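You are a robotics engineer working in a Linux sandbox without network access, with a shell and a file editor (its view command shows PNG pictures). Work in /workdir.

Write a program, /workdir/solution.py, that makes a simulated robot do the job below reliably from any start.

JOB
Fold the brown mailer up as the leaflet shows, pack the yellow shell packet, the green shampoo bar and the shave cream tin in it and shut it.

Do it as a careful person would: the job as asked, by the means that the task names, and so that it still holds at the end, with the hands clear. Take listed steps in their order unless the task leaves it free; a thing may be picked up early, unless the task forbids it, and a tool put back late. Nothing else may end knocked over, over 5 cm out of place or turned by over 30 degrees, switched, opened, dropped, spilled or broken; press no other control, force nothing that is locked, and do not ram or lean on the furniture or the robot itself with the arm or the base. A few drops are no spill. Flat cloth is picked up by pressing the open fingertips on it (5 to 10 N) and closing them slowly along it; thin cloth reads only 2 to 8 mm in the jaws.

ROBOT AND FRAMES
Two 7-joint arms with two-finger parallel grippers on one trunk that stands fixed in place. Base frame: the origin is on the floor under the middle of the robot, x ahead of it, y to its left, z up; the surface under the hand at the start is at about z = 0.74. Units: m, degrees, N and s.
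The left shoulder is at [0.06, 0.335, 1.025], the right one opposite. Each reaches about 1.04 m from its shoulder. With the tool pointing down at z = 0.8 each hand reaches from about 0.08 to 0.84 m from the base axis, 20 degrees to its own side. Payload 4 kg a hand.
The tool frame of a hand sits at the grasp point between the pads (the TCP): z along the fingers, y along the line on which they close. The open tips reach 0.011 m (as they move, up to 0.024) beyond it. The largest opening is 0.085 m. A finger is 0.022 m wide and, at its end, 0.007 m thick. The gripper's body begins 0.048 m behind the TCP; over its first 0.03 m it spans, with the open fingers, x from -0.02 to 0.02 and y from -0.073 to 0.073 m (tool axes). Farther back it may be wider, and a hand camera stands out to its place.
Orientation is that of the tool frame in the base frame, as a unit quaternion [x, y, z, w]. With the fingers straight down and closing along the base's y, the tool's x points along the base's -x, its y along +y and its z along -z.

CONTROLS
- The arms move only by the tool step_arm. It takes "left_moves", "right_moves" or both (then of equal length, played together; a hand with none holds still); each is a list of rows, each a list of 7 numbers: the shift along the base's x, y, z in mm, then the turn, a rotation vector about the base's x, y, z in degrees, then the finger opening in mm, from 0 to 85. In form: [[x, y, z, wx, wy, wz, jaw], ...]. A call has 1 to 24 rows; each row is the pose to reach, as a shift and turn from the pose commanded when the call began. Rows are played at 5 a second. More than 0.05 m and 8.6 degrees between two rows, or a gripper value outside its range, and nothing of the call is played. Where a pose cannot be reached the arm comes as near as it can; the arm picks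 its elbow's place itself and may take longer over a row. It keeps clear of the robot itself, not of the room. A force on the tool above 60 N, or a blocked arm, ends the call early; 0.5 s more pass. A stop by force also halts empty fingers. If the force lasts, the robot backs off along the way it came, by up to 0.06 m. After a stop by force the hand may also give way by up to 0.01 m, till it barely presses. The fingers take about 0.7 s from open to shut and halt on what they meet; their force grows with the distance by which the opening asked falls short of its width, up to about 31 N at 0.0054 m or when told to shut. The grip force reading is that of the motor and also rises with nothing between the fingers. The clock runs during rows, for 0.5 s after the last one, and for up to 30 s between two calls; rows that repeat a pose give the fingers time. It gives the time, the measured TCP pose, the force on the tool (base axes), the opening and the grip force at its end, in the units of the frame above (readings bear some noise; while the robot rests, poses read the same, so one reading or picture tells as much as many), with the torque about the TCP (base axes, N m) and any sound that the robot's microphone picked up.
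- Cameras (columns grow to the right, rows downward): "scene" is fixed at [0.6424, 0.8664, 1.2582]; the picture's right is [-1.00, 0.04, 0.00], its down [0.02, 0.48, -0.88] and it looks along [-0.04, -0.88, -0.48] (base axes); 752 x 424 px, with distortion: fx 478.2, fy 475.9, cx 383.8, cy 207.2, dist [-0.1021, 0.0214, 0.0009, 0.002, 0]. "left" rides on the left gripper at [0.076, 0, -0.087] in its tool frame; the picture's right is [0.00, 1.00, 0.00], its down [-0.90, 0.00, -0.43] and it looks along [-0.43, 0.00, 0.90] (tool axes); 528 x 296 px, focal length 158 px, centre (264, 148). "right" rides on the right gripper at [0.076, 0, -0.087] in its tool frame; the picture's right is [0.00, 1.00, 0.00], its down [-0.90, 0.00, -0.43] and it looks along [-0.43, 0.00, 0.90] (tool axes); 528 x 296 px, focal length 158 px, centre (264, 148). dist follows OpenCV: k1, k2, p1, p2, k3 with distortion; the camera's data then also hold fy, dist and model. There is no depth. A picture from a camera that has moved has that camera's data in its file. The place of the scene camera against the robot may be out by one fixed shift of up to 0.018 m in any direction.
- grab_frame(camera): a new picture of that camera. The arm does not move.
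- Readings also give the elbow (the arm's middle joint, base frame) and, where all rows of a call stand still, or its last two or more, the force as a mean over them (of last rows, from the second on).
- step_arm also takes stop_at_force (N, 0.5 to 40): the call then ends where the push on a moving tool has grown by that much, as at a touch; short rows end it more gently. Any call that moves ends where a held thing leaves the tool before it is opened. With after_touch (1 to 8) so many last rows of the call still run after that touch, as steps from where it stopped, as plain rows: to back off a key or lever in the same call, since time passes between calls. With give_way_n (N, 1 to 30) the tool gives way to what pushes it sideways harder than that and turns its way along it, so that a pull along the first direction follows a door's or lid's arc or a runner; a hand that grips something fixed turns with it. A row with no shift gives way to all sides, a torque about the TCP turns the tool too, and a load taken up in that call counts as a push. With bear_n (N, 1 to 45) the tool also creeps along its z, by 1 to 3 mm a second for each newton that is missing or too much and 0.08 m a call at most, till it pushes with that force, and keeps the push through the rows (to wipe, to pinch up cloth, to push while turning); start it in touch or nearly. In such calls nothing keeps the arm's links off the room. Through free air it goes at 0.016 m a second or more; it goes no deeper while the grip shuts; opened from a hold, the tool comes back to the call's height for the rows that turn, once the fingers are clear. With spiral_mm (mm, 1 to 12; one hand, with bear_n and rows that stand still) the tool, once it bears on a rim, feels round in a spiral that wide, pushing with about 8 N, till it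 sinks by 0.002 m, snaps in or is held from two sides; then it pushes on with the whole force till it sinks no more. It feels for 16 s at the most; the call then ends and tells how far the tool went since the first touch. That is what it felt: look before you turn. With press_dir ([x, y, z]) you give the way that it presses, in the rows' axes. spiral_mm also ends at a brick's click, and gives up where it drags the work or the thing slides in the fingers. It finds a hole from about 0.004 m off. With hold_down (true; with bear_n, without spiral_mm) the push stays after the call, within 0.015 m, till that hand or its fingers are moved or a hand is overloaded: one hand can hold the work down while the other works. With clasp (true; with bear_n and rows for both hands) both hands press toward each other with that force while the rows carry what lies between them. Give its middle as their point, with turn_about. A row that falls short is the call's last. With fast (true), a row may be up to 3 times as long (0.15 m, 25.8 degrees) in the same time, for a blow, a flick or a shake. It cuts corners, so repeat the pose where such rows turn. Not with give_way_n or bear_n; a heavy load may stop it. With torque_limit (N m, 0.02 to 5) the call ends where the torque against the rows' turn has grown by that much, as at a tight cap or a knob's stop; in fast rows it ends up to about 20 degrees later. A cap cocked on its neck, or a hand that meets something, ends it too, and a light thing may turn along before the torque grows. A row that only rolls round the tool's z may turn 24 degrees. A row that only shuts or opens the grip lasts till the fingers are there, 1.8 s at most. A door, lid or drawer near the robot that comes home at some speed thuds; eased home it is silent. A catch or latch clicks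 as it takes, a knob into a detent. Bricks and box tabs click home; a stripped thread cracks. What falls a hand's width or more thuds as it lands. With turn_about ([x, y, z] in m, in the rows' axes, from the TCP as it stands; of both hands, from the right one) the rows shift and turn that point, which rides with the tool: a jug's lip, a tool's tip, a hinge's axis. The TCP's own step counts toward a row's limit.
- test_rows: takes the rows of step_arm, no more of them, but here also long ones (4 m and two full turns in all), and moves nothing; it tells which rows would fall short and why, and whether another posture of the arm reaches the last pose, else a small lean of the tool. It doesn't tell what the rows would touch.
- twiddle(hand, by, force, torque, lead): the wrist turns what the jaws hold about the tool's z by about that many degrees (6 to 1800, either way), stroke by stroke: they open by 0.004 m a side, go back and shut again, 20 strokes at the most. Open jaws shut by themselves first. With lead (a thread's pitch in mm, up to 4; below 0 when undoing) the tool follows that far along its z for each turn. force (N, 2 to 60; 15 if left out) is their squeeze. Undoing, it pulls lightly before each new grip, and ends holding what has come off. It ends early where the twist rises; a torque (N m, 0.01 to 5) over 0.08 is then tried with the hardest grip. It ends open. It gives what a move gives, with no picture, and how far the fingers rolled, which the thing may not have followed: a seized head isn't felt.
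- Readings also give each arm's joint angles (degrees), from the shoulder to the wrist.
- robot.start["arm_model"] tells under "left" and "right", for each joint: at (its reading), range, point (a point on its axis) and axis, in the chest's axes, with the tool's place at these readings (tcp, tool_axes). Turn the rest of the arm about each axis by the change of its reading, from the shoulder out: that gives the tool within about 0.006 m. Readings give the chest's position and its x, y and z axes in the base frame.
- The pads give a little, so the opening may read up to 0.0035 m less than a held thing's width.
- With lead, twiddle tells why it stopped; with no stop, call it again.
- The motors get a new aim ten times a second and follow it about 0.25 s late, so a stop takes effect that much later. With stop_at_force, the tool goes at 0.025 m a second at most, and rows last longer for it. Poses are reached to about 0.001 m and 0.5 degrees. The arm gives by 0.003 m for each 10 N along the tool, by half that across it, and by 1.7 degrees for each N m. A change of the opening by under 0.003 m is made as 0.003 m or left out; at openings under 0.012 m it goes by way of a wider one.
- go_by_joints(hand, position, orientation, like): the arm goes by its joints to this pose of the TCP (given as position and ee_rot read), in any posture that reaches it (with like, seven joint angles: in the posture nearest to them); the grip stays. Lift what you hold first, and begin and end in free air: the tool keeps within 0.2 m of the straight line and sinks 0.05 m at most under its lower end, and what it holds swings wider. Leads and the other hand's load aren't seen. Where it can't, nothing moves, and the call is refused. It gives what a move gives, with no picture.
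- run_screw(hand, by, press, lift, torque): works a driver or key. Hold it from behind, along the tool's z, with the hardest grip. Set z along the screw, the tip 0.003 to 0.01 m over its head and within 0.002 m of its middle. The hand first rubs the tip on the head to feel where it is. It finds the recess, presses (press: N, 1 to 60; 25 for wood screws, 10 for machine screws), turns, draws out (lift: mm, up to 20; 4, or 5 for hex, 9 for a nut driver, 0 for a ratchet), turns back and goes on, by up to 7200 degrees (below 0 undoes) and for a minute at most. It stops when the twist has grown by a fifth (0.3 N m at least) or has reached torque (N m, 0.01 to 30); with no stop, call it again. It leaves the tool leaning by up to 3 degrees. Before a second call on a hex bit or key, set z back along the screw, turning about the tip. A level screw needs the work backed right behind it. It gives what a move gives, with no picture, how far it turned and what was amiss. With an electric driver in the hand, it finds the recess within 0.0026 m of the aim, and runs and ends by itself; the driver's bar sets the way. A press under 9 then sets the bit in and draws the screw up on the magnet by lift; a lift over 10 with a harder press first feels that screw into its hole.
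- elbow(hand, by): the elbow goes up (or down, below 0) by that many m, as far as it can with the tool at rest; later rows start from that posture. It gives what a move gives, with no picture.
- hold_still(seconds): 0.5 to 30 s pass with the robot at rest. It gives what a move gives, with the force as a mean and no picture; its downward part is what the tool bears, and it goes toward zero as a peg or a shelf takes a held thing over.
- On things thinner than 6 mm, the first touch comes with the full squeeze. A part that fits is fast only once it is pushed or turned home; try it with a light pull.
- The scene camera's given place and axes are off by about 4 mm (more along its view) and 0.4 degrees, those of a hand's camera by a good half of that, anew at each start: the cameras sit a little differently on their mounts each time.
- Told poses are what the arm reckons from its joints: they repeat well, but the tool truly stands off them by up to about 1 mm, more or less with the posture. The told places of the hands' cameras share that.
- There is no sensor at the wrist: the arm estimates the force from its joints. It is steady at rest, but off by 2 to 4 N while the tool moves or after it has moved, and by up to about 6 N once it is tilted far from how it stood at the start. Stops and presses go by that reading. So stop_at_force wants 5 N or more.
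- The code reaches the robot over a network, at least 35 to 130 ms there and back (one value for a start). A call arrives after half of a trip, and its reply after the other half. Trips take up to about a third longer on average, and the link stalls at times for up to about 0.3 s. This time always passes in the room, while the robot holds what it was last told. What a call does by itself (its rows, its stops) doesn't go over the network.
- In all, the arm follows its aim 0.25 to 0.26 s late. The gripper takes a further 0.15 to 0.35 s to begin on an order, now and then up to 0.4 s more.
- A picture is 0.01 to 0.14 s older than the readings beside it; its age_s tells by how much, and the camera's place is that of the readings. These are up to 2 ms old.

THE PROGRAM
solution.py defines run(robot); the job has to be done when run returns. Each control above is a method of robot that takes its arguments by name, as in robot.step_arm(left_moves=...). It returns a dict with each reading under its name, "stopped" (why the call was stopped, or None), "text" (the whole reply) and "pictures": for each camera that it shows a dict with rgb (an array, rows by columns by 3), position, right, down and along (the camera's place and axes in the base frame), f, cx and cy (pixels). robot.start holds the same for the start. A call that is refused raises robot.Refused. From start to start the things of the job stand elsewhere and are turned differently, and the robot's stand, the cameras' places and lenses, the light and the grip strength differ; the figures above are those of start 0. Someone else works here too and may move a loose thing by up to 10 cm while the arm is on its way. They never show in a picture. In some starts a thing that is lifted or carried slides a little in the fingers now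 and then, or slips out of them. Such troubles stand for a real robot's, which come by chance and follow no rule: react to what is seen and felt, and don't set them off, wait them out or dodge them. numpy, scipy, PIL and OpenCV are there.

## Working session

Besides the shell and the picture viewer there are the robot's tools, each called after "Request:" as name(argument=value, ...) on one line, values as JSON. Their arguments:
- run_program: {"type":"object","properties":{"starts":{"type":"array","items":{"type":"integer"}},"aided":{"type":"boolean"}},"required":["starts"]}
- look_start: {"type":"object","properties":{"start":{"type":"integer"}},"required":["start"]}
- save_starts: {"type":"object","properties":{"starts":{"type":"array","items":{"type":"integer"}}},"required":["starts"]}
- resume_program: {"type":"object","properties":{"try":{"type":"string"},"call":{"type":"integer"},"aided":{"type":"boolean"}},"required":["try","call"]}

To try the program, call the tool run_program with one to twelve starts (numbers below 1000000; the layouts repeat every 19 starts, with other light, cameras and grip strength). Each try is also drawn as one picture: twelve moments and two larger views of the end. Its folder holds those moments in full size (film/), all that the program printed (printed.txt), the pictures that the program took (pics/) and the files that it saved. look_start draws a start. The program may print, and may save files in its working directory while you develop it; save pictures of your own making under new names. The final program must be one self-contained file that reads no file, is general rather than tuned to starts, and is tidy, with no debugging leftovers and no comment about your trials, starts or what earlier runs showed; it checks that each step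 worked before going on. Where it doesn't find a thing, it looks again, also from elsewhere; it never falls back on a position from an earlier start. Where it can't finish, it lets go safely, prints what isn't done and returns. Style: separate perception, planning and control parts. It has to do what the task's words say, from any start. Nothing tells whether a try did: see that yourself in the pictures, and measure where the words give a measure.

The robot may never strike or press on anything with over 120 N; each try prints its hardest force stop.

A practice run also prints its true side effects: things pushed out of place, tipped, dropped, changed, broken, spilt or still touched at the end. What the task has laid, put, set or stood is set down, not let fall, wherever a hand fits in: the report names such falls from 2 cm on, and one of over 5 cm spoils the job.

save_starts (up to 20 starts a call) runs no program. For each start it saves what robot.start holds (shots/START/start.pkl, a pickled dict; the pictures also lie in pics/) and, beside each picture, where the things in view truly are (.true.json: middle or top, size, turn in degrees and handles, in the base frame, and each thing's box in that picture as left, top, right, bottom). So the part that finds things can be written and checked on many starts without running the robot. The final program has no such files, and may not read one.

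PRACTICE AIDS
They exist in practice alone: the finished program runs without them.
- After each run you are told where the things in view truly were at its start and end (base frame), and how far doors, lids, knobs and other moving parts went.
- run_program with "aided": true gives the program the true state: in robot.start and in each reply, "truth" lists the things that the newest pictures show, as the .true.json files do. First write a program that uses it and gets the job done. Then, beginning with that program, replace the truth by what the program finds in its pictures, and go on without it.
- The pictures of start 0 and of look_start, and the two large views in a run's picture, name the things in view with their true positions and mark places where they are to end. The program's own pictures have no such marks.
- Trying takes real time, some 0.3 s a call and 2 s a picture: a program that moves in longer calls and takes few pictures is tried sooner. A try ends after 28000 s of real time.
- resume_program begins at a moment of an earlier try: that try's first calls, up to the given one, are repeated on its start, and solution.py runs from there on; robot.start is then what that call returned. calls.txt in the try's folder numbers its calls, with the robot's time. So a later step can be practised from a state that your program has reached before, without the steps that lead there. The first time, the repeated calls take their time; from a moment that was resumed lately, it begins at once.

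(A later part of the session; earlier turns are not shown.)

```bash
cd /workdir; head -c 29000 src/50_job.py
```

```text
# ======================================================================================
# The job
# ======================================================================================

BASE = Body({}, None)


def ear(sx, sy):
    return f'{SIDE[sx]} {END[sy]} ear'


class Job:
    """The leaflet's steps. One hand holds the mailer down while the other folds.

    Each step does what is left of it, so that it can be begun anew after a mishap.
    """

    def __init__(self, robot):
        self.hands = Hands(robot)
        self.cameras = {hand: Camera(robot.start['pictures'][hand]) for hand in self.hands.arms}
        self.first_views = [self.view(hand, robot.start['pictures'][hand]) for hand in self.cameras]
        self.mailer = self.board = self.table_edge = None
        self.holds = {}
        self.unsure = set()
        self.packed = []

    def steps(self):
        return [('find the mailer and the goods', self.survey),
                ('slide the mailer to where both hands reach it', self.square_up),
                ('fold the front wall up', self.fold_front),
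                ('fold the back wall up', self.fold_back),
                ('crease both walls', self.crease_walls),
                *((f'fold the {SIDE[sx]} ears in', partial(self.fold_ears, sx)) for sx in (1, -1)),
                ('set the front and back wall upright', self.square_walls),
                *((f'roll the {SIDE[sx]} wall over', partial(self.close_side, sx)) for sx in (1, -1)),
                *((f'pack the {good.name}', partial(self.pack, good)) for good in GOODS),
                ('fold the tuck flap in', self.fold_tuck),
                *((f'fold the {SIDE[sx]} wing in', partial(self.fold_wing, sx)) for sx in (-1, 1)),
                ('shut the lid', self.shut)]

    # ---- Shared moves and looks ----

    def move(self, speed=40, turn=8, **paths):
        self.hands.move(self.mailer, paths, speed, turn)

    def travel(self, **paths):
        self.hands.travel(self.mailer, paths)

    def play(self, hand, strokes):
        for poses, speed, turn in strokes:
            self.hands.move(self.mailer, {hand: poses}, speed, turn)

    def view(self, hand, picture=None):
        return View(picture or self.hands.picture(hand), self.cameras[hand], self.hands.blockers(hand))

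    def views(self):
        return [self.view(hand) for hand in self.cameras]

    def angle(self, hinge):
        return self.mailer.state[hinge]

    def expect(self, angles):
        self.mailer = self.mailer.copy(angles)

    def look(self, *doubtful, leeway=20):
        """Finds the mailer again, and the angles of the hinges in doubt wherever they stand."""
        before, fit = self.mailer, track_mailer(self.mailer, self.views(), doubtful)
        if fit.agreement < 0.35 or fit.count < 15:
            raise Failure('the mailer cannot be made out')
        self.mailer = fit.body
        ends = (-FLOOR_X * X, FLOOR_X * X)
        if np.linalg.norm(self.mailer.to_base(ends) - before.to_base(ends), axis=1).max() > leeway:
            raise Failure('the mailer has moved')

    def check(self, hinge, least):
        self.look(hinge)
        if self.angle(hinge) < least:
            raise Failure(f'the {hinge} panel springs back too far')

    def stand_by(self, sx, azimuth=90, jaw=14, distance=240):
        """Brings a hand upright beside the mailer, turning it the way round that its wrist allows."""
        hand = SIDE[sx]
        self.release(hand)
        middle = 90 + 30 * sx
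        start = middle + wrap(azimuth_of(self.hands.pose(self.mailer, hand).axes[:, 0]) - middle)
        self.travel(**{hand: [beside(sx, start, jaw, distance)]})
        if self.hands.wrist_flipped(hand):
            start = 90
            self.travel(**{hand: [shifted(self.hands.pose(self.mailer, hand), 40 * sx, -10, 130)]})
            self.hands.take_posture(self.mailer, hand, shifted(beside(sx, start, jaw, distance), 40 * sx, -10, 130))
        self.travel(**{hand: [beside(sx, angle, jaw, distance) for angle in ((start + azimuth) / 2, azimuth)]})

    def hold(self, hand, route, force=30):
        """Presses the mailer to the table under the end of a route, whose second pose is still above it."""
        self.travel(**{hand: route[:2]})
        self.look()
        self.holds[hand] = route
        if self.hands.move(self.mailer, {hand: route[1:]}, stop_at_force=15):
            raise Failure('something is in the way of the holding hand')
        self.hands.hold_down(self.mailer, hand, force)

    def release(self, hand):
        if hand in self.holds:
            self.travel(**{hand: self.holds.pop(hand)[::-1]})

    def hold_box(self, sx, route, force=30):
        """The hand of one side holds the box at the work place, and the other stands by."""
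        self.centre(sx)
        if SIDE[sx] not in self.holds:
            self.stand_by(-sx)
            self.stand_by(sx, outward(sx))
            self.hold(SIDE[sx], route, force)

    def raise_flap(self, hand, hinge, angle, plan, overlaps):
        """Pries a flat flap up, with another overlap each time it slips off."""
        self.unsure = {hinge}
        for overlap in overlaps:
            ready, strokes = plan(overlap)
            self.travel(**{hand: [shifted(ready, 0, 0, 50)]})
            self.look()
            self.travel(**{hand: [shifted(ready, 0, 0, 20), ready]})
            self.play(hand, strokes)
            self.expect({hinge: angle - 6})
            self.look(hinge)
            if self.angle(hinge) > angle - 20:
                return
            self.move(**{hand: [shifted(self.hands.pose(self.mailer, hand), 0, 0, 30)]})
        raise Failure(f'the {hinge} panel does not lift')

    def let_go(self):
        """Sets down what is carried, and draws both hands back and up."""
        carrying, self.hands.carrying = self.hands.carrying, False
        if carrying and self.hands.holds_something('right'):
            self.hands.touch_down(BASE, 'right', 150)
        self.holds = {}
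        for sx, hand in SIDE.items():
            here = self.hands.pose(BASE, hand)
            loose = here._replace(jaw=min(self.hands.width(hand) + 10, 85))
            with suppress(OutOfReach):
                self.hands.move(BASE, {hand: [loose] * 3})
            if here.point[2] < 260:
                with suppress(OutOfReach):
                    self.hands.move(BASE, {hand: [shifted(loose, *(-70 * here.axes[:, 2]))]}, 20)
                here = self.hands.pose(BASE, hand)
                toward_middle = np.clip(vec(480, -200 * sx, 0) - here.point, -40, 40) * (1, 0, 0)
                with suppress(OutOfReach):
                    self.hands.move(BASE, {hand: [shifted(here, *toward_middle + Z * max(130 - here.point[2], 30))]}, 20)

    def regroup(self):
        """After a mishap: clears the hands and takes a fresh look at the mailer from above."""
        self.let_go()
        if self.mailer:
            for sx, hand in SIDE.items():
                try:
                    self.stand_by(sx, jaw=85)
                except OutOfReach:
                    self.hands.take_posture(self.mailer, hand, at(240 * sx, -30, 260, down(90)))
            self.travel(**{hand: [at(200 * sx, -70, 210, down(90 + 45 * sx), 85)] for sx, hand in SIDE.items()})
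            self.look(*self.unsure, leeway=np.inf)

    # ---- Getting ready ----

    def survey(self):
        for hand, pose in lookout(0).items():
            self.hands.take_posture(BASE, hand, pose)
        for attempt in range(3):
            self.hands.travel(BASE, {hand: [pose] for hand, pose in lookout(attempt).items()})
            views = self.views()
            blank = find_blank(views)
            views += self.first_views
            if blank:
                blank = refine(blank, views, PLACE, self.cameras.values()).body
                self.board, self.table_edge = find_board(views), find_table_edge(views)
                if self.board:
                    self.mailer = blank
                    return
        raise Failure('the mailer or the goods are not in sight')

    def off_place(self):
        """The work place, if the mailer is too far from it."""
        goal = work_place(self.mailer, self.board, self.table_edge)
        x, y, yaw = vec(*(self.angle(name) for name in PLACE)) - goal
        return goal if abs(x) > 13 or not -9 < y < 16 or abs(wrap(yaw)) > 4 else None

    def square_up(self):
        """Slides the blank into place; views of it from all round show how each camera sits on its hand."""
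        self.slide_blank()
        views = []
        for azimuth, x in ((180, 150), (0, 240)):
            self.travel(left=[at(-190, 20, 130, down(90), 85), at(-x, 20, 110, down(azimuth), 85)],
                        right=[at(190, 0, 130, down(90), 85), at(x, 0, 110, down(180 - azimuth), 85)])
            self.look()
            views += self.views()
        self.mailer = refine(self.mailer, views, PLACE, self.cameras.values()).body

    def slide_blank(self):
        """Drags the blank to the work place under the fingertips of both hands."""
        def over(z):
            return {hand: [Pose(BASE.to_own(self.mailer.to_base(spot + Z * z)), down(0), 0)]
                    for hand, spot in grips.items()}
        for _ in range(7):
            goal = self.off_place()
            if goal is None:
                return
            places, grips = slide_stretch(self.mailer, goal, self.board, self.table_edge)
            if not grips:
                break
            for hand in grips:
                self.release(hand)
            self.hands.travel(BASE, over(120))
            self.look()
            self.hands.travel(BASE, over(8))
            self.drag(grips, places)
            self.hands.travel(BASE, over(140))
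            self.look(leeway=np.inf)
        raise Failure('the mailer does not slide into place')

    def centre(self, sx):
        """Drags the box to the work place, if need be: by its floor, or by its rim once goods are in it."""
        hand = SIDE[sx]
        for _ in range(3):
            goal = self.off_place()
            if goal is None:
                return
            place = self.mailer.copy(zip(PLACE, goal))
            self.stand_by(-sx, distance=240 + max(0, -sx * self.mailer.to_own(place.origin)[0]))
            if hand not in self.holds:
                self.stand_by(sx, outward(sx))
                self.hold(hand, (rim_hold if self.packed else floor_hold)(sx), 10)
            self.drag([hand], [place])
            self.release(hand)
            self.look(leeway=np.inf)

    def drag(self, hands, places):
        """The fingertips press lightly on the mailer and take it along, a little farther for the arms' give."""
        self.hands.move(BASE, {hand: [self.hands.pose(BASE, hand)] * 5 for hand in hands}, bear_n=10)
        paths = {}
        for hand in hands:
            spot, here = self.hands.pose(self.mailer, hand).point, self.hands.pose(BASE, hand)
            points = [BASE.to_own(place.to_base(spot)) for place in places]
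            points += [points[-1] + 5 * unit(points[-1] - here.point)] * 2
            paths[hand] = [here._replace(point=point) for point in points]
        self.hands.move(BASE, paths, 10, bear_n=10, press_dir=[0, 0, -1])
        self.mailer = places[-1]

    # ---- Front and back wall ----

    def fold_front(self):
        self.slide_blank()
        holder = at(5, 25, 12, down(90, 20, 90), 85)
        self.travel(left=[shifted(holder, -60, 20, 110)], right=[at(170, -130, 110, down(90), 30)])
        self.hold('left', [shifted(holder, 0, 20, 100), shifted(holder, 0, 10, 40), holder])
        if self.angle('front') < 30:
            self.raise_flap('right', 'front', 65, raise_front, (7, 9, 5.5, 8))
        else:
            ready = push_front(self.angle('front') - 12)
            self.travel(right=[shifted(ready, 0, -25, 60), shifted(ready, 0, -25, 0)])
        self.move(right=[push_front(angle) for angle in (75, 90, 105, 120, 135)])
        self.move(right=[push_front(angle) for angle in (140, 145, 150, 154, 158)])
        self.hands.wait(4)
        self.travel(right=[push_front(angle) for angle in (140, 120, 100, 75)] + [at(60, -110, 100, before_front(0))])
        self.expect({'front': 86, ear(-1, -1): -20, ear(1, -1): -20})
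        self.check('front', 60)

    def fold_back(self):
        """Lifts the back wall by the tuck flap's edge, which leaves the lid's own creases unbent."""
        self.release('left')
        self.slide_blank()
        if self.angle('back') > 30:
            return
        on_floor = at(0, 0, 12, down(90, 20, 270), 85)
        self.travel(left=[at(-110, 230, 90, down(0), 16)], right=[at(60, -110, 110, on_floor.axes, 85)])
        self.hold('right', [shifted(on_floor, 20, -40, 98), shifted(on_floor, 0, -32, 78), on_floor], 35)
        self.raise_flap('left', 'back', 50, raise_back, (4.5, 6, 3.5, 7))
        self.move(turn=5, left=[carry_back(angle) for angle in (65, 80, 88)])
        self.travel(left=[carry_back(angle) for angle in (75, 60, 42)])
        self.expect({'back': 40, 'lid': 2})
        self.check('back', 30)

    def crease_walls(self):
        self.release('right')
        self.unsure = {'back', 'front'}
        on_flap = at(200, 0, 12, down(0, 20, 0), 85)
        self.hold('right', [shifted(on_flap, 20, -30, 110), shifted(on_flap, 0, -15, 60), on_flap])
        start = self.angle('back')
        if np.linalg.norm(self.hands.tip(self.mailer, 'left') - carry_back(start).point) > 50:
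            self.travel(left=[shifted(carry_back(start), -30, 0, 0), shifted(carry_back(start - 6), -30, 0, 0),
                              carry_back(start - 6)])
        self.move(left=[carry_back(angle) for angle in (55, 70, 85, 100, 118) if angle > start]
                  + [push_end(1, 120, -55, 200), push_end(1, 120)])
        self.crease(1)
        behind, before = push_end(1, 0).axes, push_end(-1, 0).axes
        self.move(left=[push_end(1, 60, -30), at(-30, 120, 55, behind), at(-200, 120, 60, behind),
                        at(-205, 0, 90, before), at(-60, -95, 95, before)]
                  + [push_end(-1, angle, radius=62) for angle in (66, 85, 100, 112)])
        self.crease(-1)
        self.travel(left=[at(-30, -85, 100, before), at(-190, -60, 100, before)])
        self.expect({'front': 98, 'back': 98, 'lid': -6, **{ear(sx, sy): -44 for sx in SIDE for sy in END}})
        self.stand_by(-1)
        self.look('front', 'back')
        if min(self.angle('front'), self.angle('back')) < 75:
            raise Failure('the front or back wall does not stay up')
        self.stand_by(-1, 180)
        self.hold('left', floor_hold(-1))
        self.expect({wall: min(self.angle(wall), 90) for wall in END.values()})
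        self.stand_by(1)

    def crease(self, sy):
        """Presses a wall far over, so that it springs back no farther than upright."""
        self.move(left=[push_end(sy, angle) for angle in (120, 128, 135, 140, 146)])
        for _ in range(3):
            self.hands.bear(self.mailer, 'left', 28, 18, (0, -0.36 * sy, -0.93))
        self.move(left=[push_end(sy, angle) for angle in (150, 135, 120, 100, 80)])

    # ---- Ears and side walls ----

    def fold_ears(self, sx):
        """The holding hand also keeps the walls from leaning in, where the ears would dig into the card."""
        hand, ears = SIDE[sx], {ear(sx, sy): sy for sy in (1, -1)}
        self.hold_box(-sx, floor_hold(-sx))
        self.unsure = set(ears)
        self.travel(**{hand: ear_lookout(sx)})
        self.look(*ears)
        for _ in range(3):
            for name, sy in ears.items():
                if self.angle(name) < 60:
                    way_in, stroke, way_out = fold_ear(sx, sy, self.angle(name))
                    self.travel(**{hand: way_in})
                    self.move(**{hand: stroke})
                    self.hands.wait(3)
                    self.move(**{hand: way_out})
                    self.expect({name: 86, END[sy]: 86})
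            self.travel(**{hand: ear_lookout(sx)[-1:]})
            self.look(*ears)
            if min(map(self.angle, ears)) >= 60:
                return
        raise Failure(f'the {hand} ears do not stay in')

    def square_walls(self):
        """Walls that lean out would hold their ears too high for the side walls to roll over them."""
        self.hold_box(1, floor_hold(1))
        self.unsure = set()
        approach = ear_lookout(-1)
        near = np.linalg.norm(self.hands.tip(self.mailer, 'left') - approach[-1].point) < 30
        self.travel(left=approach[2 * near:] + nudge_end(1) + nudge_end(-1) + approach[::-1])
        self.expect(dict.fromkeys(END.values(), 89))

    def close_side(self, sx):
        hand = SIDE[sx]
        wall, strip, inner = (f'{hand} {name}' for name in ('wall', 'strip', 'inner wall'))
        self.hold_box(-sx, floor_hold(-sx))
        self.unsure = {wall}
        clicks = self.hands.clicks
        if self.angle(inner) < 30:
            self.raise_side(sx)
            self.play(hand, roll_over(sx))
        else:
            way_in, stroke = retake_roll(sx, self.angle(wall))
            self.travel(**{hand: way_in})
            self.play(hand, [stroke])
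        self.expect({wall: 48, strip: 43, inner: 62})
        self.play(hand, [roll_down(sx)] + lock_tabs(sx))
        self.travel(**{hand: over_strip(sx)})
        for force in (22, 32):
            self.hands.bear(self.mailer, hand, force, 14)
            if self.hands.clicks > clicks:
                self.expect({wall: 90, strip: 92, inner: 87, ear(sx, -1): 90, ear(sx, 1): 90, 'front': 88, 'back': 88})
                break
        self.travel(**{hand: [at(93 * sx, -10, 90, astride(sx)), at(115 * sx, -25, 100, astride(sx, 15))]})
        self.stand_by(sx)
        self.look(wall)
        if self.angle(wall) < 85 or self.angle(strip) < 70:
            raise Failure(f'the tabs of the {hand} wall do not click in')

    def raise_side(self, sx):
        hand, wall = SIDE[sx], f'{SIDE[sx]} wall'
        if self.angle(wall) < 15:
            self.raise_flap(hand, wall, 55, partial(raise_side, sx), (6, 8, 4.5, 7))
        else:
            ready = push_side(sx, self.angle(wall) - 5, 130)
            self.travel(**{hand: [shifted(ready, 45 * sx, 0, 30), shifted(ready, 45 * sx, 0, 0), ready]})
        steps = ((55, 120), (65, 100), (75, 70), (85, 60), (92, 60))
        self.move(**{hand: [push_side(sx, *step) for step in steps]})
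        self.hands.wait(2)

    # ---- Packing ----

    def pack(self, good):
        self.unsure = set()
        self.centre(1)
        self.stand_by(-1, jaw=85)
        self.stand_by(1, 180, 85)
        body = self.locate(good)
        if body:
            self.stow(good, self.pick(good, body))
        else:
            self.stand_by(1, 180, 85)
            self.travel(right=over_box(85))
        inside = area_inside(good, self.view('right'), self.mailer) > 400
        self.travel(right=over_box(85)[::-1])
        if not inside:
            raise Failure(f'the {good.name} is not to be seen in the mailer')
        self.packed.append(good)

    def find_lying(self, good, near, radius):
        """A good outside the mailer, on the board or on the table."""
        views = [self.view('right')]
        body = find_good(good, views, TABLE + BOARD.thickness, near, radius)
        if body and (np.abs(self.board.to_own(body.origin)[:2]) > BOARD.outline.max(0)).any():
            body = find_good(good, views, TABLE, body.origin, 25)
        return body if body and self.mailer.to_own(body.origin)[0] > 125 else None

    def locate(self, good):
        """Looks for a good round the board, from two sides, and then on the way to the mailer."""
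        board = self.mailer.to_own(self.board.origin)
        for (x, y, _), azimuth in ((board, 180), (board, 110), ((board + vec(180, -30, 0)) / 2, 180)):
            self.travel(right=[at(x + 30, y, 170, down(azimuth), 85)])
            body = self.find_lying(good, self.mailer.to_base((x, y, 0)), 230)
            if body:
                return body
        return None

    def pick(self, good, body):
        """Comes down over a good, following it if it is moved meanwhile, and grips it gently."""
        def over(z, jaw=85):
            return grasp(good, body, self.mailer, azimuth, z, jaw)
        azimuth, moved = azimuth_of(self.hands.pose(self.mailer, 'right').axes[:, 0]) % 360, True
        for _ in range(6):
            if moved:
                last, azimuth = azimuth, grasp_azimuth(good, body, self.mailer, azimuth)
                self.travel(right=[over(100)._replace(axes=down((last + azimuth) / 2)), over(100)])
            else:
                self.travel(right=[over(40)])
            before, body = body, self.find_lying(good, body.origin, 130)
            if body is None:
                raise Failure(f'the {good.name} has gone from its place')
            close, moved = not moved, np.linalg.norm(body.origin - before.origin) > 12
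            if close and not moved:
                break
        else:
            raise Failure(f'the {good.name} does not lie still')
        wide, tight = good.width + 14, good.width - 3
        self.travel(right=[over(28, wide)])
        self.hands.move(self.mailer, {'right': [over(0, wide)]}, 4, stop_at_force=8)
        height = self.hands.tip(self.mailer, 'right')[2] - over(0, wide).point[2]
        if height > 8:
            raise Failure(f'a finger has no room beside the {good.name}')
        height = height + 1 if height > 2 else 0
        self.move(right=[over(height, good.width + 6)] + [over(height, tight)] * 4)
        self.hands.carrying = True
        self.move(15, right=[over(35, tight)])
        return body

    def slide_in_fingers(self, good, body):
        """How far the good now sits toward the camera from the middle of the pads."""
        if not self.hands.holds_something('right'):
            raise Failure(f'the {good.name} is not in the fingers')
        ahead = self.hands.aim['right'].axes[:, 0]
        x, y, z = BASE.to_base(self.hands.tip(BASE, 'right'))
        held = good_body(good, z - GRIP_HEIGHT, x=x, y=y, yaw=azimuth_of(ahead), level=body.state['level'])
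        seen = fit_good(good, held, [self.view('right')], 3, (12, 7, 4, 2))
        return (seen.origin - held.origin) @ ahead if seen else 0.0

    def stow(self, good, body):
        """Sets the good down in the middle of the mailer, on those that are in it."""
        tight, wide = good.width - 3, good.width + 10
        pile = CARD + sum(other.height for other in self.packed)
        outside = carry_low(self.hands.pose(self.mailer, 'right'))
        self.move(30, right=outside)
        self.look()
        self.move(30, right=over_box(tight))
        for _ in range(3):
            self.look(leeway=60)
            route = lower_in(pile, self.slide_in_fingers(good, body), tight)
            self.travel(right=route[:1])
            if not self.hands.move(self.mailer, {'right': route[1:-1]}, 5, stop_at_force=8):
                self.hands.move(self.mailer, {'right': route[-1:]}, 3, stop_at_force=6)
            if self.hands.tip(self.mailer, 'right')[2] < RIM - good.height:
                break
            self.travel(right=[route[0], over_box(tight)[-1]])
        else:
            self.move(30, right=over_box(tight)[::-1] + outside[::-1])
            raise Failure(f'the {good.name} does not go into the mailer')
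        self.hands.carrying = False
        here = self.hands.pose(self.mailer, 'right')
        loose = here._replace(jaw=wide)
        way_out = [here._replace(jaw=good.width + 4), loose, loose, shifted(loose, 0, -2, 20), over_box(wide)[-1]]
        self.hands.travel(self.mailer, {'right': way_out + over_box(85)[-1:] * 2}, 25)

    # ---- The lid ----

    def fold_tuck(self):
        self.unsure = {'lid', 'tuck'}
        self.hold_box(1, rim_hold(1), 25)
        start = self.angle('tuck')
        self.travel(left=[at(-220, 30, 200, down(180, 50, 180), 40), grip_tuck(self.angle('lid'), start, 170, 40)])
        self.look()
        grip = partial(grip_tuck, self.angle('lid'))
        self.travel(left=[grip(start, 100, 40)])
        self.move(left=[grip(start, 56, jaw) for jaw in (40, 20, 0, 0, 0, 0)])
        self.move(turn=6, left=[grip(angle, 56, 0) for angle in np.linspace(start, 120, 9)])
        self.hands.wait(2)
        self.move(left=[grip(angle, 56, 0) for angle in (120, 103, 87, 70)]
                  + [grip(70, reach, 35) for reach in (56, 56, 56, 56, 100, 170)])
        self.expect({'tuck': 67})
        self.check('tuck', 45)

    def fold_wing(self, sx):
        hand, wing = SIDE[sx], f'{SIDE[sx]} wing'
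        self.unsure = {'lid', wing}
        self.hold_box(-sx, rim_hold(-sx), 25)
        self.travel(**{hand: [shifted(fold_wing(sx, self.angle('lid'))[0], 60 * sx, 0, 15)]})
        self.look()
        ready, strokes, way_out = fold_wing(sx, self.angle('lid'))
        self.travel(**{hand: [ready]})
        self.play(hand, strokes)
        self.hands.wait(4)
        self.play(hand, [way_out])
        self.expect({wing: 98})
        self.check(wing, 80)

    def shut(self):
        self.unsure = {'lid', 'tuck'}
        if self.angle('lid') < 70:
            self.hold_box(-1, rim_hold(-1), 25)
            ready = shut_lid(self.angle('lid'), self.angle('tuck'))[0]
            self.travel(right=[at(220, 20, 200, down(150, 15, 0), 62), shifted(ready, 100, 0, 15)])
            self.look()
            ready, strokes = shut_lid(self.angle('lid'), self.angle('tuck'))
            self.travel(right=[shifted(ready, 0, 0, 15), ready])
            self.play('right', strokes)
        else:
            self.travel(right=[at(120, -45, 150, down(150), 14), at(20, -45, 110, down(150), 14)])
            self.hands.touch_down(self.mailer, 'right', 40)
        self.hands.bear(self.mailer, 'right', 15, 12)
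        self.move(8, right=[shifted(self.hands.pose(self.mailer, 'right'), 0, 0, 40)])
        self.travel(right=[at(150, -70, 150, down(150), 85)])
        self.stand_by(-1, jaw=85)
        self.expect({'lid': 90, 'tuck': 88})
        self.check('lid', 82)


def attempt(job, name, step, refusal):
    """Does a step; after a mishap, looks afresh and takes it up again. Tells whether it got done."""
    for repeat in range(4):
        try:
            if repeat:
                job.regroup()
            step()
            return True
        except (Failure, refusal) as error:
            print(f'Trying to {name}: {error}.')
    return False


def run(robot):
    job = Job(robot)
    todo = job.steps()
    while todo and attempt(job, *todo[0], robot.Refused):
        todo.pop(0)
    if not todo:
        print('The mailer is folded, packed and shut.')
        return
    print('Not done: ' + '; '.join(name for name, _ in todo) + '.')
    try:
        job.let_go()
    except (Failure, robot.Refused) as error:
        print(f'The hands could not be drawn clear: {error}.')
```

```bash
cd /workdir; tail -c +29001 src/50_job.py; cat dev/build.py; cat dev/wrap.py
```

```text
"""build.py final | build.py [stop=N] [resume=RUN:STEP] [extra=file]"""
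import sys,glob,base64,zlib,pickle
A=dict(a.split('=') if '=' in a else (a,1) for a in sys.argv[1:])
s=''.join(open(f).read() for f in sorted(glob.glob('/workdir/src/*.py')))
if 'final' not in A:
    s+=open('/workdir/dev/wrap.py').read()
    if 'stop' in A: s+=f"_D.STOP={A['stop']}\n"
    if 'resume' in A:
        r,st=A['resume'].split(':'); d=glob.glob(f'/workdir/runs/{r}*')[0]; b=open(f'{d}/state{int(st):02d}.pkl','rb').read()
        s+=f"_D.RESUME={base64.b64encode(zlib.compress(b))!r}\n"; print('resume',d.split('/')[-1],'call',pickle.loads(b)['call'])
    if 'k' in A: s+=f"_D.K={A['k']}\n"
    if 'extra' in A: s+=open(A['extra']).read()
open('/workdir/solution.py','w').write(s)


# ---------------- DEV WRAPPER (practice only) ----------------
import pickle as _pk, base64 as _b64, traceback as _tb, time as _time, zlib as _zl
np.set_printoptions(precision=1, suppress=True, linewidth=250)
_SH={'back wall':'back','front wall':'front','left outer wall':'left wall','right outer wall':'right wall','left wall top':'left strip','right wall top':'right strip','left lid wing':'left wing','right lid wing':'right wing','tuck flap':'tuck'}
_AB={'front':'F','back':'B','lid':'LID','tuck':'T'}
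for _s in ('left','right'):
    for _k,_v in (('wall','O'),('strip','T'),('inner wall','I'),('wing','W'),('front ear','FE'),('back ear','BE')): _AB[f'{_s} {_k}']=_s[0].upper()+_v
_CEN={'front':((0,-94.5),None),'back':((0,94.5),None),'lid':((0,187.3),'back'),'left wall':((-133.8,0),None),'right wall':((133.8,0),None),'left strip':((-172.7,0),'left wall'),'right strip':((172.7,0),'right wall')}
class _D:
    step=0; n=0; ang={}; things={}; job=None; looks=0; fresh={}; shown={}; MOCK=False; K=0; RESUME=None; STOP=99
def _truth(r):
    t=r.get('truth')
    if not t: return
    if isinstance(t,dict): t=t['things']
    _D.things.update({x['name']:x for x in t}); _D.last={x['name']:x for x in t}
    for x in t:
        if 'now' in x: k=x['name'][13:]; _D.ang[_SH.get(k,k)]=x['now']
def _tpose():
    m=_D.things.get('brown mailer')
    if not m: return None
    A=[[0,0]]; B=[m['centre'][:2]]
    for k,x in _D.last.items():
        c=_SH.get(k[13:],k[13:])
        if c in _CEN and all(abs(_D.ang.get(p,0))<1.5 for p in (c,_CEN[c][1])): A.append(_CEN[c][0]); B.append(x['centre'][:2])
    A=np.array(A,float); B=np.array(B)*1000
    if len(A)<3: return vec(B[0,0],B[0,1],m['yaw'])
    a=(A-A.mean(0))@[1,1j]; b=(B-B.mean(0))@[1,1j]; y=np.angle((b*a.conj()).sum()); o=B.mean(0)@[1,1j]-(A.mean(0)@[1,1j])*np.exp(1j*y)
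    return vec(o.real,o.imag,np.degrees(y))
def _p(*a):
    t=re.sub(' +',' ',' '.join(map(str,a))).replace('[ ','[').replace(' ]',']')
    if _D.MOCK: print(t)
    else:
        with open('log.txt','a') as f: f.write(t+'\n')
def _err(b):
    t=_tpose()
    if t is None or b is None: return ''
    return np.r_[b.to_own(vec(t[0],t[1],740))[:2],wrap(t[2]-b.state['yaw'])]
class _Robot:
    def __init__(s,r): s.r=r; s.start=r.start; s.Refused=r.Refused; _truth(r.start)
    def __getattr__(s,name):
        def f(**k):
            r=getattr(s.r,name)(**k); _D.n+=1; _truth(r)
            if name!='grab_frame' and not _D.MOCK:
                with open('joints.txt','a') as jf: jf.write(repr((_D.n,_D.step,name,k.get('hand'),r['left_joint angles'],r['right_joint angles'],r.get('left_elbow'),r.get('right_elbow')))+'\n')
            if name=='elbow': _p(f'#{_D.n} elbow',k['hand'])
            odd=[l for l in r.get('text','').split('\n') if l and not l.startswith(('time_s','left_','right_','chest','left joints','right joints')) and 'changed by as much' not in l and 'hardest press' not in l and not l.startswith('stops so far')]
            if odd and 'would meet' in odd[0]: _p('   joints',r['left_joint angles'],r['right_joint angles'])
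            if odd and name not in('grab_frame','elbow'): _p(f'#{_D.n} !',' | '.join(odd)[:(60 if 'left the tool' in odd[0] else 220)])
            return r
        return f
def _jn(s,h):
    q=s.joints(h); o=''.join(f' j{i+1}={q[i]:.0f}' for i,lo,hi in ((1,-115,115),(3,15,136),(4,-160,160),(5,15,108),(6,-158,158)) if not lo<q[i]<hi)
    e=s.reading.get('right_elbow',[0,0])[1]
    return o+(f' ey{e*1000:.0f}' if h=='right' and e<-.38 else '')
_move=Hands.move
def _lmove(s,frame,paths,*a,**k):
    try: return _move(s,frame,paths,*a,**k)
    finally:
        if not _D.MOCK or _D.MOCK>1:
            fr=_D.job.mailer or frame
            ch=' '.join(f'{_AB[n]}{v:.0f}' for n,v in _D.ang.items() if abs(v-_D.shown.get(n,0))>=1.5); _D.shown.update({n:v for n,v in _D.ang.items() if abs(v-_D.shown.get(n,0))>=1.5})
            _p(f'#{_D.n} {s.reading["time_s"]:.0f}s',*[f'{h[0]}:{s.tip(fr,h).round().astype(int)} F{(fr.axes.T@s.force(h)).round().astype(int)} w{s.width(h):.0f}' +_jn(s,h) for h in paths],_err(_D.job.mailer),ch)
Hands.move=_lmove
_vinit=View.__init__
def _lview(s,picture,camera,blockers=()):
    _vinit(s,picture,camera,blockers); s.raw=(picture,list(blockers))
View.__init__=_lview
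def _dump(kind,views,**k):
    _D.looks+=1
    if _D.MOCK: return
    V=[({**v.raw[0],'rgb':cv2.imencode('.png',v.raw[0]['rgb'])[1]},v.raw[1],v.camera.gain,dict(v.camera.state)) for v in views]
    _pk.dump(dict(kind=kind,views=V,truth=_tpose(),ang=dict(_D.ang),things=dict(_D.things),call=_D.n,**k),open(f'look{_D.looks:03d}_{kind}.pkl','wb'))
_track=track_mailer
def track_mailer(mailer,views,expected,*a,**k):
    t0=_time.time(); f=_track(mailer,views,expected,*a,**k); _dump('track',views,state=dict(mailer.state),expected=tuple(expected),result=dict(f.body.state))
    _p(f' L{_D.looks} ag{f.agreement:.2f} n{f.count} sp{vec(*(f.spread[k] for k in PLACE))} err',_err(f.body),*[f'{_AB[n]}{f.body.state[n]:.0f}/{_D.ang.get(n,"?")}' for n in _AB if n in expected or abs(f.body.state[n]-_D.ang.get(n,f.body.state[n]))>8])
    return f
_fg=find_good
def find_good(good,views,*a,**k):
    b=_fg(good,views,*a,**k); _dump('good',views,good=good.name,args=(a,k)); t=_D.things.get(good.name)
    _p(f' L{_D.looks}',good.colour,b and b.origin,b and t and np.r_[np.array(t['centre'])*1000-b.origin-Z*(b.slabs['good'].thickness-good.height/2),wrap(t['yaw']-b.state['yaw'],180)],t and t['tilt'])
    return b
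_sf=Job.slide_in_fingers
def _lsf(s,good,body):
    v=_sf(s,good,body); t=_D.things.get(good.name)
    if not _D.MOCK: _p(f' slide {v:.1f}',t and (np.array(t['centre'])*1000-BASE.to_base(s.hands.tip(BASE,'right')))@s.hands.aim['right'].axes,t and t['tilt'])
    return v
Job.slide_in_fingers=_lsf
_fb=find_blank
def find_blank(views):
    b=_fb(views); _dump('blank',views); _p(f' L{_D.looks} blank',b and vec(*(b.state[k] for k in PLACE)),'err',_err(b)); return b
def _save(job,i):
    h=job.hands
    S=dict(step=i,call=_D.n,cams={k:(c.gain,c.state) for k,c in job.cameras.items()},aim={k:tuple(v) for k,v in h.aim.items()},ang=_D.ang,
           model=_D.model,bodies={k:getattr(job,k) and getattr(job,k).state for k in ('mailer','board')},edge=job.table_edge,packed=[g.name for g in job.packed],holds={h:[tuple(p) for p in r] for h,r in job.holds.items()})
    if not _D.MOCK: _pk.dump(S,open(f'state{i:02d}.pkl','wb'))
_run=run
def run(robot):
    robot=_Robot(robot); S=_D.RESUME and _pk.loads(_zl.decompress(_b64.b64decode(_D.RESUME)))
    if S:
        robot.start=dict(robot.start,arm_model=S['model']); _D.n=S['call']; _D.ang.update({**S['ang'],**_D.ang})
        robot.start['pictures']={h:robot.r.grab_frame(camera=h)['pictures'][h] for h in ('left','right')}; _D.n+=2
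    _D.model=robot.start['arm_model']; steps=Job.steps
    if S: S['step']+=_D.K
    seen=set()
    def logged(job):
        _D.job=job
        if S:
            for k,(g,st) in S['cams'].items(): job.cameras[k].gain=g; job.cameras[k].state.update(st)
            job.hands.aim={k:Tool(*v) for k,v in S['aim'].items()}; job.table_edge=S['edge']; job.packed=[g for g in GOODS if g.name in S['packed']]
            job.holds={h:[Pose(*p) for p in r] for h,r in S['holds'].items()}
            job.mailer=Body(mailer_panels(),'card',**S['bodies']['mailer']); job.board=Body({'board':BOARD},'board',**S['bodies']['board'])
        def one(i,name,f):
            def g():
                _p(f'== {i} {name} (call {_D.n}, {_time.time()-T0:.0f}s real)')
                _D.step=i
                if i not in seen: _save(job,i); seen.add(i)
                try: f()
                except (Failure,robot.Refused) as e: _p('FAIL',e); raise
                except Exception: _p(_tb.format_exc()); raise Failure('of a bug')
            return name,g
        return [one(i,n,f) for i,(n,f) in enumerate(steps(job)) if (S['step'] if S else 0)<=i<_D.STOP]
    Job.steps=logged; T0=_time.time()
    try: _run(robot)
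    finally: Job.steps=steps
    _p('END',f'{_time.time()-T0:.0f}s real',_tpose(),*[f'{_AB[n]}{v:.0f}' for n,v in _D.ang.items()])
```

```bash
cd /workdir; sed -n '/== 10/,$p' runs/046_start5/log.txt | cut -c1-150
```

```text
== 10 pack the yellow shell packet (call 298, 1061s real)
#299 559s l:[-240 -30 131] F[1 -1 1] w85 [0.1 0.5 0.5] 
#300 560s l:[-240 -30 129] F[2 -1 1] w85 [0.1 0.5 0.5] 
#301 562s r:[151 -36 98] F[-4 -2 -2] w14 [3.3 -3.4 -0.5] 
#302 564s r:[240 -30 130] F[-2 -1 -2] w85 [3.3 -3.4 -0.5] 
#304 570s r:[239 -30 130] F[-3 1 -1] w85 [3.3 -3.4 -0.5] 
#305 elbow right
#306 575s r:[464 163 170] F[-2 -2 -2] w85 [3.3 -3.4 -0.5] 
 L38 yellow [633.6 -136.9 748.] [0.4 1.9 -0.5 0.2] 0
#308 579s r:[358 171 111] F[-3 -1 -1] w85 [3.3 -3.4 -0.5] 
 L39 yellow [634.7 -135.4 748.] [-0.7 0.4 -0.5 1.3] 0
#310 580s r:[356 173 51] F[-2 -2 -1] w85 [3.3 -3.4 -0.5] 
 L40 yellow [634.2 -135.4 748.] [-0.2 0.4 -0.5 0.8] 0
#312 582s r:[356 172 39] F[-2 0 -1] w66 [3.3 -3.4 -0.5] 
#313 584s r:[357 173 11] F[-3 -1 -1] w66 [3.3 -3.4 -0.5] 
#314 585s r:[357 172 11] F[-3 -1 -2] w52 [3.3 -3.4 -0.5] 
#315 586s r:[356 173 47] F[-3 0 -1] w52 [3.3 -3.4 -0.5] 
#316 591s r:[200 -30 47] F[0 0 -2] w51 [3.3 -3.4 -0.5] 
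 L41 ag0.77 n144 sp[0.2 0.2 0.1] err [0.6 -0.7 -0.4]
#319 594s r:[0 -7 110] F[0 -1 0] w51 [0.6 -0.7 -0.4] 
 L42 ag0.94 n233 sp[0.2 0.3 0.1] err [-1.7 -0.4 -0.3]
 slide 1.7 [-0.6 -0.4 -0.8] 0
#323 596s r:[0 3 89] F[-2 -2 -1] w51 [-1.7 -0.4 -0.3] 
#324 600s r:[0 6 15] F[-1 -1 -1] w51 [-1.7 -0.4 -0.3] 
#325 601s r:[-1 5 11] F[-2 1 1] w51 [-1.7 0.6 -0.3] 
#326 604s r:[1 -8 110] F[-2 0 -2] w85 [-1.7 0.6 -0.3] 
#328 607s r:[195 -30 110] F[-2 1 -1] w85 [-1.7 0.6 -0.3] 
== 11 pack the green shampoo bar (call 328, 1122s real)
#329 608s l:[-240 -30 130] F[2 0 0] w85 [-1.7 0.6 -0.3] 
#330 610s l:[-240 -30 131] F[2 0 1] w85 [-1.7 0.6 -0.3] 
#331 611s r:[240 -30 130] F[-2 1 -2] w85 [-1.7 0.6 -0.3] 
#332 614s r:[240 -30 130] F[-2 -1 -1] w85 [-1.7 0.6 -0.3] 
#333 616s r:[458 168 170] F[-2 -4 -2] w85 [-1.7 0.6 -0.3] 
 L43 green [623.1 -214.7 748.] [0.9 -0.3 -0. 0.2] 0
#335 620s r:[431 170 111] F[-2 0 -1] w85 [-1.7 0.6 -0.3] 
 L44 green [623.7 -214.5 748.] [0.3 -0.5 0. 0.4] 0
#337 621s r:[430 170 50] F[-3 1 -2] w85 [-1.7 0.6 -0.3] 
 L45 green [623.3 -214.5 748.] [0.7 -0.5 0. 0.5] 0
#339 623s r:[429 170 39] F[-2 0 0] w59 [-1.7 0.6 -0.3] 
#340 625s r:[431 169 11] F[-2 0 0] w59 [-1.7 0.6 -0.3] 
#341 626s r:[431 169 11] F[-2 0 0] w45 [-1.7 0.6 -0.3] 
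#342 628s r:[431 170 46] F[-3 0 -3] w45 [-1.7 0.6 -0.3] 
#343 632s r:[201 -30 47] F[-4 0 -2] w45 [-1.7 0.6 -0.3] 
 L46 ag0.79 n136 sp[0.3 0.2 0.1] err [0.8 -0.1 -0.6]
#346 636s r:[1 -8 110] F[-3 -1 -2] w45 [0.8 -0.1 -0.6] 
 L47 ag0.97 n248 sp[0.2 0.3 0.1] err [-1.2 0.6 -0.3]
 slide -0.4 [-0.1 -0.5 -4.8] 0
#350 637s r:[1 0 88] F[-2 1 -3] w45 [-1.2 0.6 -0.3] 
#351 640s r:[1 4 32] F[-2 0 -1] w45 [-1.2 0.6 -0.3] 
#352 642s r:[-1 4 24] F[-2 0 -1] w45 [-2.2 0.5 -0.3] 
#353 645s r:[1 -8 110] F[-2 -1 0] w85 [-2.2 0.5 -0.3] 
#355 648s r:[195 -29 110] F[-2 0 0] w85 [-2.2 0.5 -0.3] 
== 12 pack the shave cream tin (call 355, 1169s real)
#356 649s l:[-240 -30 130] F[1 0 0] w85 [-2.2 0.5 -0.3] 
#357 651s l:[-240 -30 130] F[1 0 1] w85 [-2.2 0.5 -0.3] 
#358 652s r:[240 -31 130] F[-3 -1 -1] w85 [-2.2 0.5 -0.3] 
#359 654s r:[240 -30 131] F[-2 -1 -2] w85 [-2.2 0.5 -0.3] 
#360 657s r:[459 167 170] F[-2 -1 -2] w85 [-2.2 0.5 -0.3] 
 L48 white [613.2 -293. 763.5] [0.8 -1. 0. -7.] 0
#362 658s r:[509 163 111] F[-4 -1 -2] w85 [-2.2 0.5 -0.3] 
 L49 white [613.1 -293.8 763.5] [0.9 -0.2 0. -7.] 0
#364 660s r:[511 163 52] F[-2 -1 -1] w85 [-2.2 0.5 -0.3] 
 L50 white [613. -294. 763.5] [1. 0. 0. -7.] 0
#366 661s r:[511 162 39] F[-3 0 0] w68 [-2.2 0.5 -0.3] 
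#367 664s r:[511 162 10] F[-3 0 -1] w68 [-2.2 0.5 -0.3] 
#368 665s r:[510 163 11] F[-3 0 0] w54 [-2.2 0.5 -0.3] 
#369 666s r:[511 162 46] F[-3 -1 0] w54 [-2.2 0.5 -0.3] 
#370 670s r:[200 -30 46] F[-2 0 -1] w54 [-2.2 0.5 -0.3] 
 L51 ag0.80 n148 sp[0.3 0.2 0.1] err [-0.2 -0.1 -0.5]
#373 674s r:[0 -8 109] F[-3 2 -1] w54 [-0.2 -0.1 -0.5] 
 L52 ag0.98 n237 sp[0.2 0.3 0.1] err [-2.4 0.3 -0.3]
 slide 0.0 [-0.8 -0.5 -6.8] 0
#377 675s r:[0 0 88] F[-3 -1 -1] w54 [-2.4 0.3 -0.3] 
#378 678s r:[0 4 48] F[-2 0 -1] w54 [-2.4 0.3 -0.3] 
#379 680s r:[-1 4 38] F[-3 0 0] w54 [-2.4 0.3 -0.3] 
#380 682s r:[1 -8 110] F[-3 0 -2] w85 [-2.4 0.3 -0.3] 
#382 685s r:[195 -30 110] F[-3 0 -1] w85 [-2.4 0.3 -0.3] 
== 13 fold the tuck flap in (call 382, 1211s real)
#383 687s l:[-240 -30 130] F[2 1 0] w14 [-2.4 0.3 -0.3] 
#384 688s l:[-240 -30 130] F[2 1 0] w14 [-2.4 0.3 -0.3] 
#385 690s r:[240 -30 130] F[-3 1 -2] w14 [-2.4 0.3 -0.3] 
#387 698s r:[240 -30 130] F[-3 0 0] w14 [-2.4 0.3 -0.3] 
#388 700s r:[117 -18 104] F[-3 0 -1] w60 [-2.4 0.3 -0.3] 
 L53 ag0.93 n279 sp[0.2 0.2 0.1] err [-0.9 0.2 0.]
#391 702s r:[102 -19 81] F[-2 0 -1] w60 [-0.9 0.2 0.] 
#392 704s r:[102 -17 71] F[-1 1 0] w60 [-0.9 0.2 0.] 
#393 705s r:[101 -17 71] F[4 -5 21] w61 [-0.9 0.2 0.] 
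#394 707s r:[101 -18 70] F[-1 -2 24] w62 [-0.9 0.2 0.] 
#396 elbow left
#397 714s l:[-171 65 224] F[-2 2 0] w41 j6=115 [-0.9 0.2 0.] 
 L54 ag0.98 n203 sp[0.3 0.3 0.1] err [-0.4 -0.2 0.] LO98/89.6
#400 716s l:[-99 65 222] F[0 3 1] w41 [-0.4 -0.2 0.] 
#401 718s l:[-56 67 222] F[0 1 2] w3 [-0.4 -0.2 0.] LID-2
#403 725s l:[-55 34 171] F[1 0 4] w3 [-0.4 -0.2 0.] LW-12 LID-0 T119
#405 731s l:[-171 33 200] F[0 1 1] w35 [-0.4 -0.2 0.] LW-1
 L55 ag0.86 n240 sp[0.2 0.3 0.2] err [-0.4 -0.1 -0.2] T66/119.4 LO98/89.6
== 14 fold the left wing in (call 407, 1293s real)
#408 734s l:[-185 114 136] F[-2 0 0] w47 [-0.4 -0.1 -0.2] T67
 L56 ag0.89 n297 sp[0.3 0.3 0.2] err [-0.4 -0.2 -0.2] LO98/89.6
#411 736s l:[-126 115 120] F[0 1 1] w47 [-0.4 -0.2 -0.2] 
#412 740s l:[-93 46 121] F[-3 2 0] w47 [-0.4 -0.2 0.8] LW87
#413 741s l:[-57 45 120] F[-3 0 1] w44 [-0.4 -0.2 0.8] LW136
#414 743s l:[-54 57 120] F[-2 1 0] w10 [-0.4 -0.2 0.8] LW169
#416 750s l:[-166 47 120] F[0 0 0] w46 [-0.4 -0.2 0.8] LW99
 L57 ag0.89 n248 sp[0.2 0.2 0.1] err [-0.3 0.4 0.4] LO98/89.6 LW102/98.9
== 15 fold the right wing in (call 418, 1343s real)
#419 ! stopped in row 3 (right hand): the held thing left the tool;
#420 754s r:[202 -20 127] F[-4 -2 -2] w59 [-0.3 0.4 0.4] 
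#421 755s r:[240 -29 130] F[-3 1 -1] w14 [-0.3 0.4 0.4] 
#422 759s r:[240 -30 130] F[-3 -1 -2] w14 [-0.3 0.4 0.4] 
#423 762s l:[-239 -29 129] F[0 1 1] w14 [-0.3 0.4 0.4] 
#424 763s l:[-240 -30 131] F[0 1 0] w14 [-0.3 0.4 0.4] 
#425 766s l:[-117 -18 104] F[0 -1 0] w61 [-0.3 0.4 0.4] 
 L58 ag0.92 n236 sp[0.2 0.3 0.1] err [-0.7 -0.1 0.2]
#428 768s l:[-101 -18 82] F[1 1 1] w61 [-0.7 -0.1 0.2] 
#429 769s l:[-101 -18 72] F[2 0 2] w61 [-0.7 -0.1 0.2] 
#430 771s l:[-103 -16 70] F[1 -1 22] w63 [-0.7 0.9 -0.8] 
#431 772s l:[-103 -17 70] F[1 -1 26] w62 [-0.7 0.9 -0.8] 
#432 776s r:[185 116 134] F[-2 -1 -1] w46 [-0.7 0.9 -0.8] 
 L59 ag0.89 n276 sp[0.3 0.3 0.2] err [-1.4 0.5 -0.]
#435 778s r:[125 118 119] F[-4 -2 -1] w46 [-1.4 0.5 -0.] 
#436 781s r:[94 48 122] F[-1 -1 0] w46 [-1.4 0.5 -0.] RW80
#437 784s r:[58 46 119] F[-2 -2 -2] w43 [-1.4 0.5 -0.] RW134
#438 786s r:[55 59 119] F[-5 -3 0] w10 [-1.4 0.5 -0.] RW169
#440 793s r:[167 48 119] F[-4 -1 -2] w46 [-1.4 0.5 -0.] RW99
 L60 ag0.89 n236 sp[0.2 0.3 0.1] err [-1.4 0.6 0.1] RW98/98.6
== 16 shut the lid (call 442, 1420s real)
#444 802s r:[111 77 237] F[-3 -1 -2] w62 [-1.4 0.6 0.1] 
 L61 ag0.90 n271 sp[0.4 0.3 0.2] err [-1.6 -1.2 0.]
#447 804s r:[10 68 221] F[-3 -1 -2] w62 [-0.6 -1.2 0.] 
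#448 809s r:[10 -24 128] F[-2 -2 0] w41 j6=8 [-0.6 -1.2 0.] LID45 T114
#449 812s r:[11 -60 80] F[-2 0 0] w55 [-0.6 -1.2 0.] LID86 T94
#450 815s r:[9 -53 68] F[0 2 14] w58 j6=13 [-0.6 -1.2 0.] LID91 T88
#451 817s r:[11 -59 94] F[-2 -1 0] w55 [-0.6 -1.2 0.] 
#452 819s r:[153 -77 141] F[-3 -2 -1] w85 [-0.6 -1.2 0.] 
#453 ! stopped in row 3 (left hand): the held thing left the tool; 
#454 822s l:[-202 -21 127] F[0 1 1] w59 [-0.6 -1.2 0.] 
#455 824s l:[-240 -30 130] F[0 0 0] w85 [-0.6 -1.2 0.] 
#456 828s l:[-240 -29 131] F[1 0 0] w85 [-0.6 -1.2 0.] 
 L62 ag0.94 n176 sp[0.5 0.4 0.3] err [-1.6 0.4 0.4] LID90/91.2
END 1488s real [476. 225. -93.] LO90 LFE90 LT89 LI90 LBE90 F89 B90 LW99 RFE90 LID91 RO90 RT93 RI86 RBE90 RW98 T88
```

```bash
cd /workdir; for s in 18 0 12 16 5 9 13 17; do echo "== $s: $(grep -c ' ey' runs/046_start$s/log.txt) ey; $(grep -o ' ey-[0-9]*' runs/046_start$s/log.txt | sort -u | tail -1); reach: $(grep -c 'reach' runs/046_start$s/log.txt)"; grep -h '!' runs/046_start$s/log.txt | sed 's/^#[0-9]* //; s/[0-9.]\+/N/g' | cut -c1-90 | sort | uniq -c | sort -rn | head -6; done
```

```text
== 18: 0 ey; ; reach: 1
      4 ! stopped in row N (right hand): the held thing left the tool;
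      4 ! stopped in row N (left hand): the held thing left the tool; 
      2 ! heard: click, click
      1 ! stopped in row N (right hand): the held thing left the tool
== 0: 1 ey;  ey-385; reach: 1
      7 ! stopped in row N (right hand): the held thing left the tool;
      4 ! stopped in row N (left hand): the held thing left the tool; 
      1 ! heard: click, click | stopped in row N (left hand): the held thing left the tool; the co
      1 ! heard: click, click
== 12: 1 ey;  ey-383; reach: 1
      5 ! stopped in row N (left hand): the held thing left the tool; 
      4 ! stopped in row N (right hand): the held thing left the tool;
      1 ! heard: click, click | stopped in row N (right hand): the held thing left the tool; the c
      1 ! heard: click, click
== 16: 0 ey; ; reach: 1
      7 ! stopped in row N (right hand): the held thing left the tool;
      4 ! stopped in row N (left hand): the held thing left the tool; 
      1 ! heard: click, click | stopped in row N (right hand): the held thing left the tool; the c
      1 ! heard: click, click
== 5: 1 ey;  ey-399; reach: 1
      5 ! stopped in row N (right hand): the held thing left the tool;
      3 ! stopped in row N (left hand): the held thing left the tool; 
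      2 ! heard: click, click
== 9: 0 ey; ; reach: 1
      7 ! stopped in row N (left hand): the held thing left the tool; 
      5 ! stopped in row N (right hand): the held thing left the tool;
      2 ! heard: click, click
== 13: 1 ey;  ey-394; reach: 1
      3 ! stopped in row N (left hand): the held thing left the tool; 
      2 ! stopped in row N (right hand): the held thing left the tool;
      2 ! heard: click, click
== 17: 0 ey; ; reach: 1
      7 ! stopped in row N (left hand): the held thing left the tool; 
      6 ! stopped in row N (right hand): the held thing left the tool;
      2 ! heard: click, click
      1 ! stopped in row N (right hand): the held thing left the tool
```

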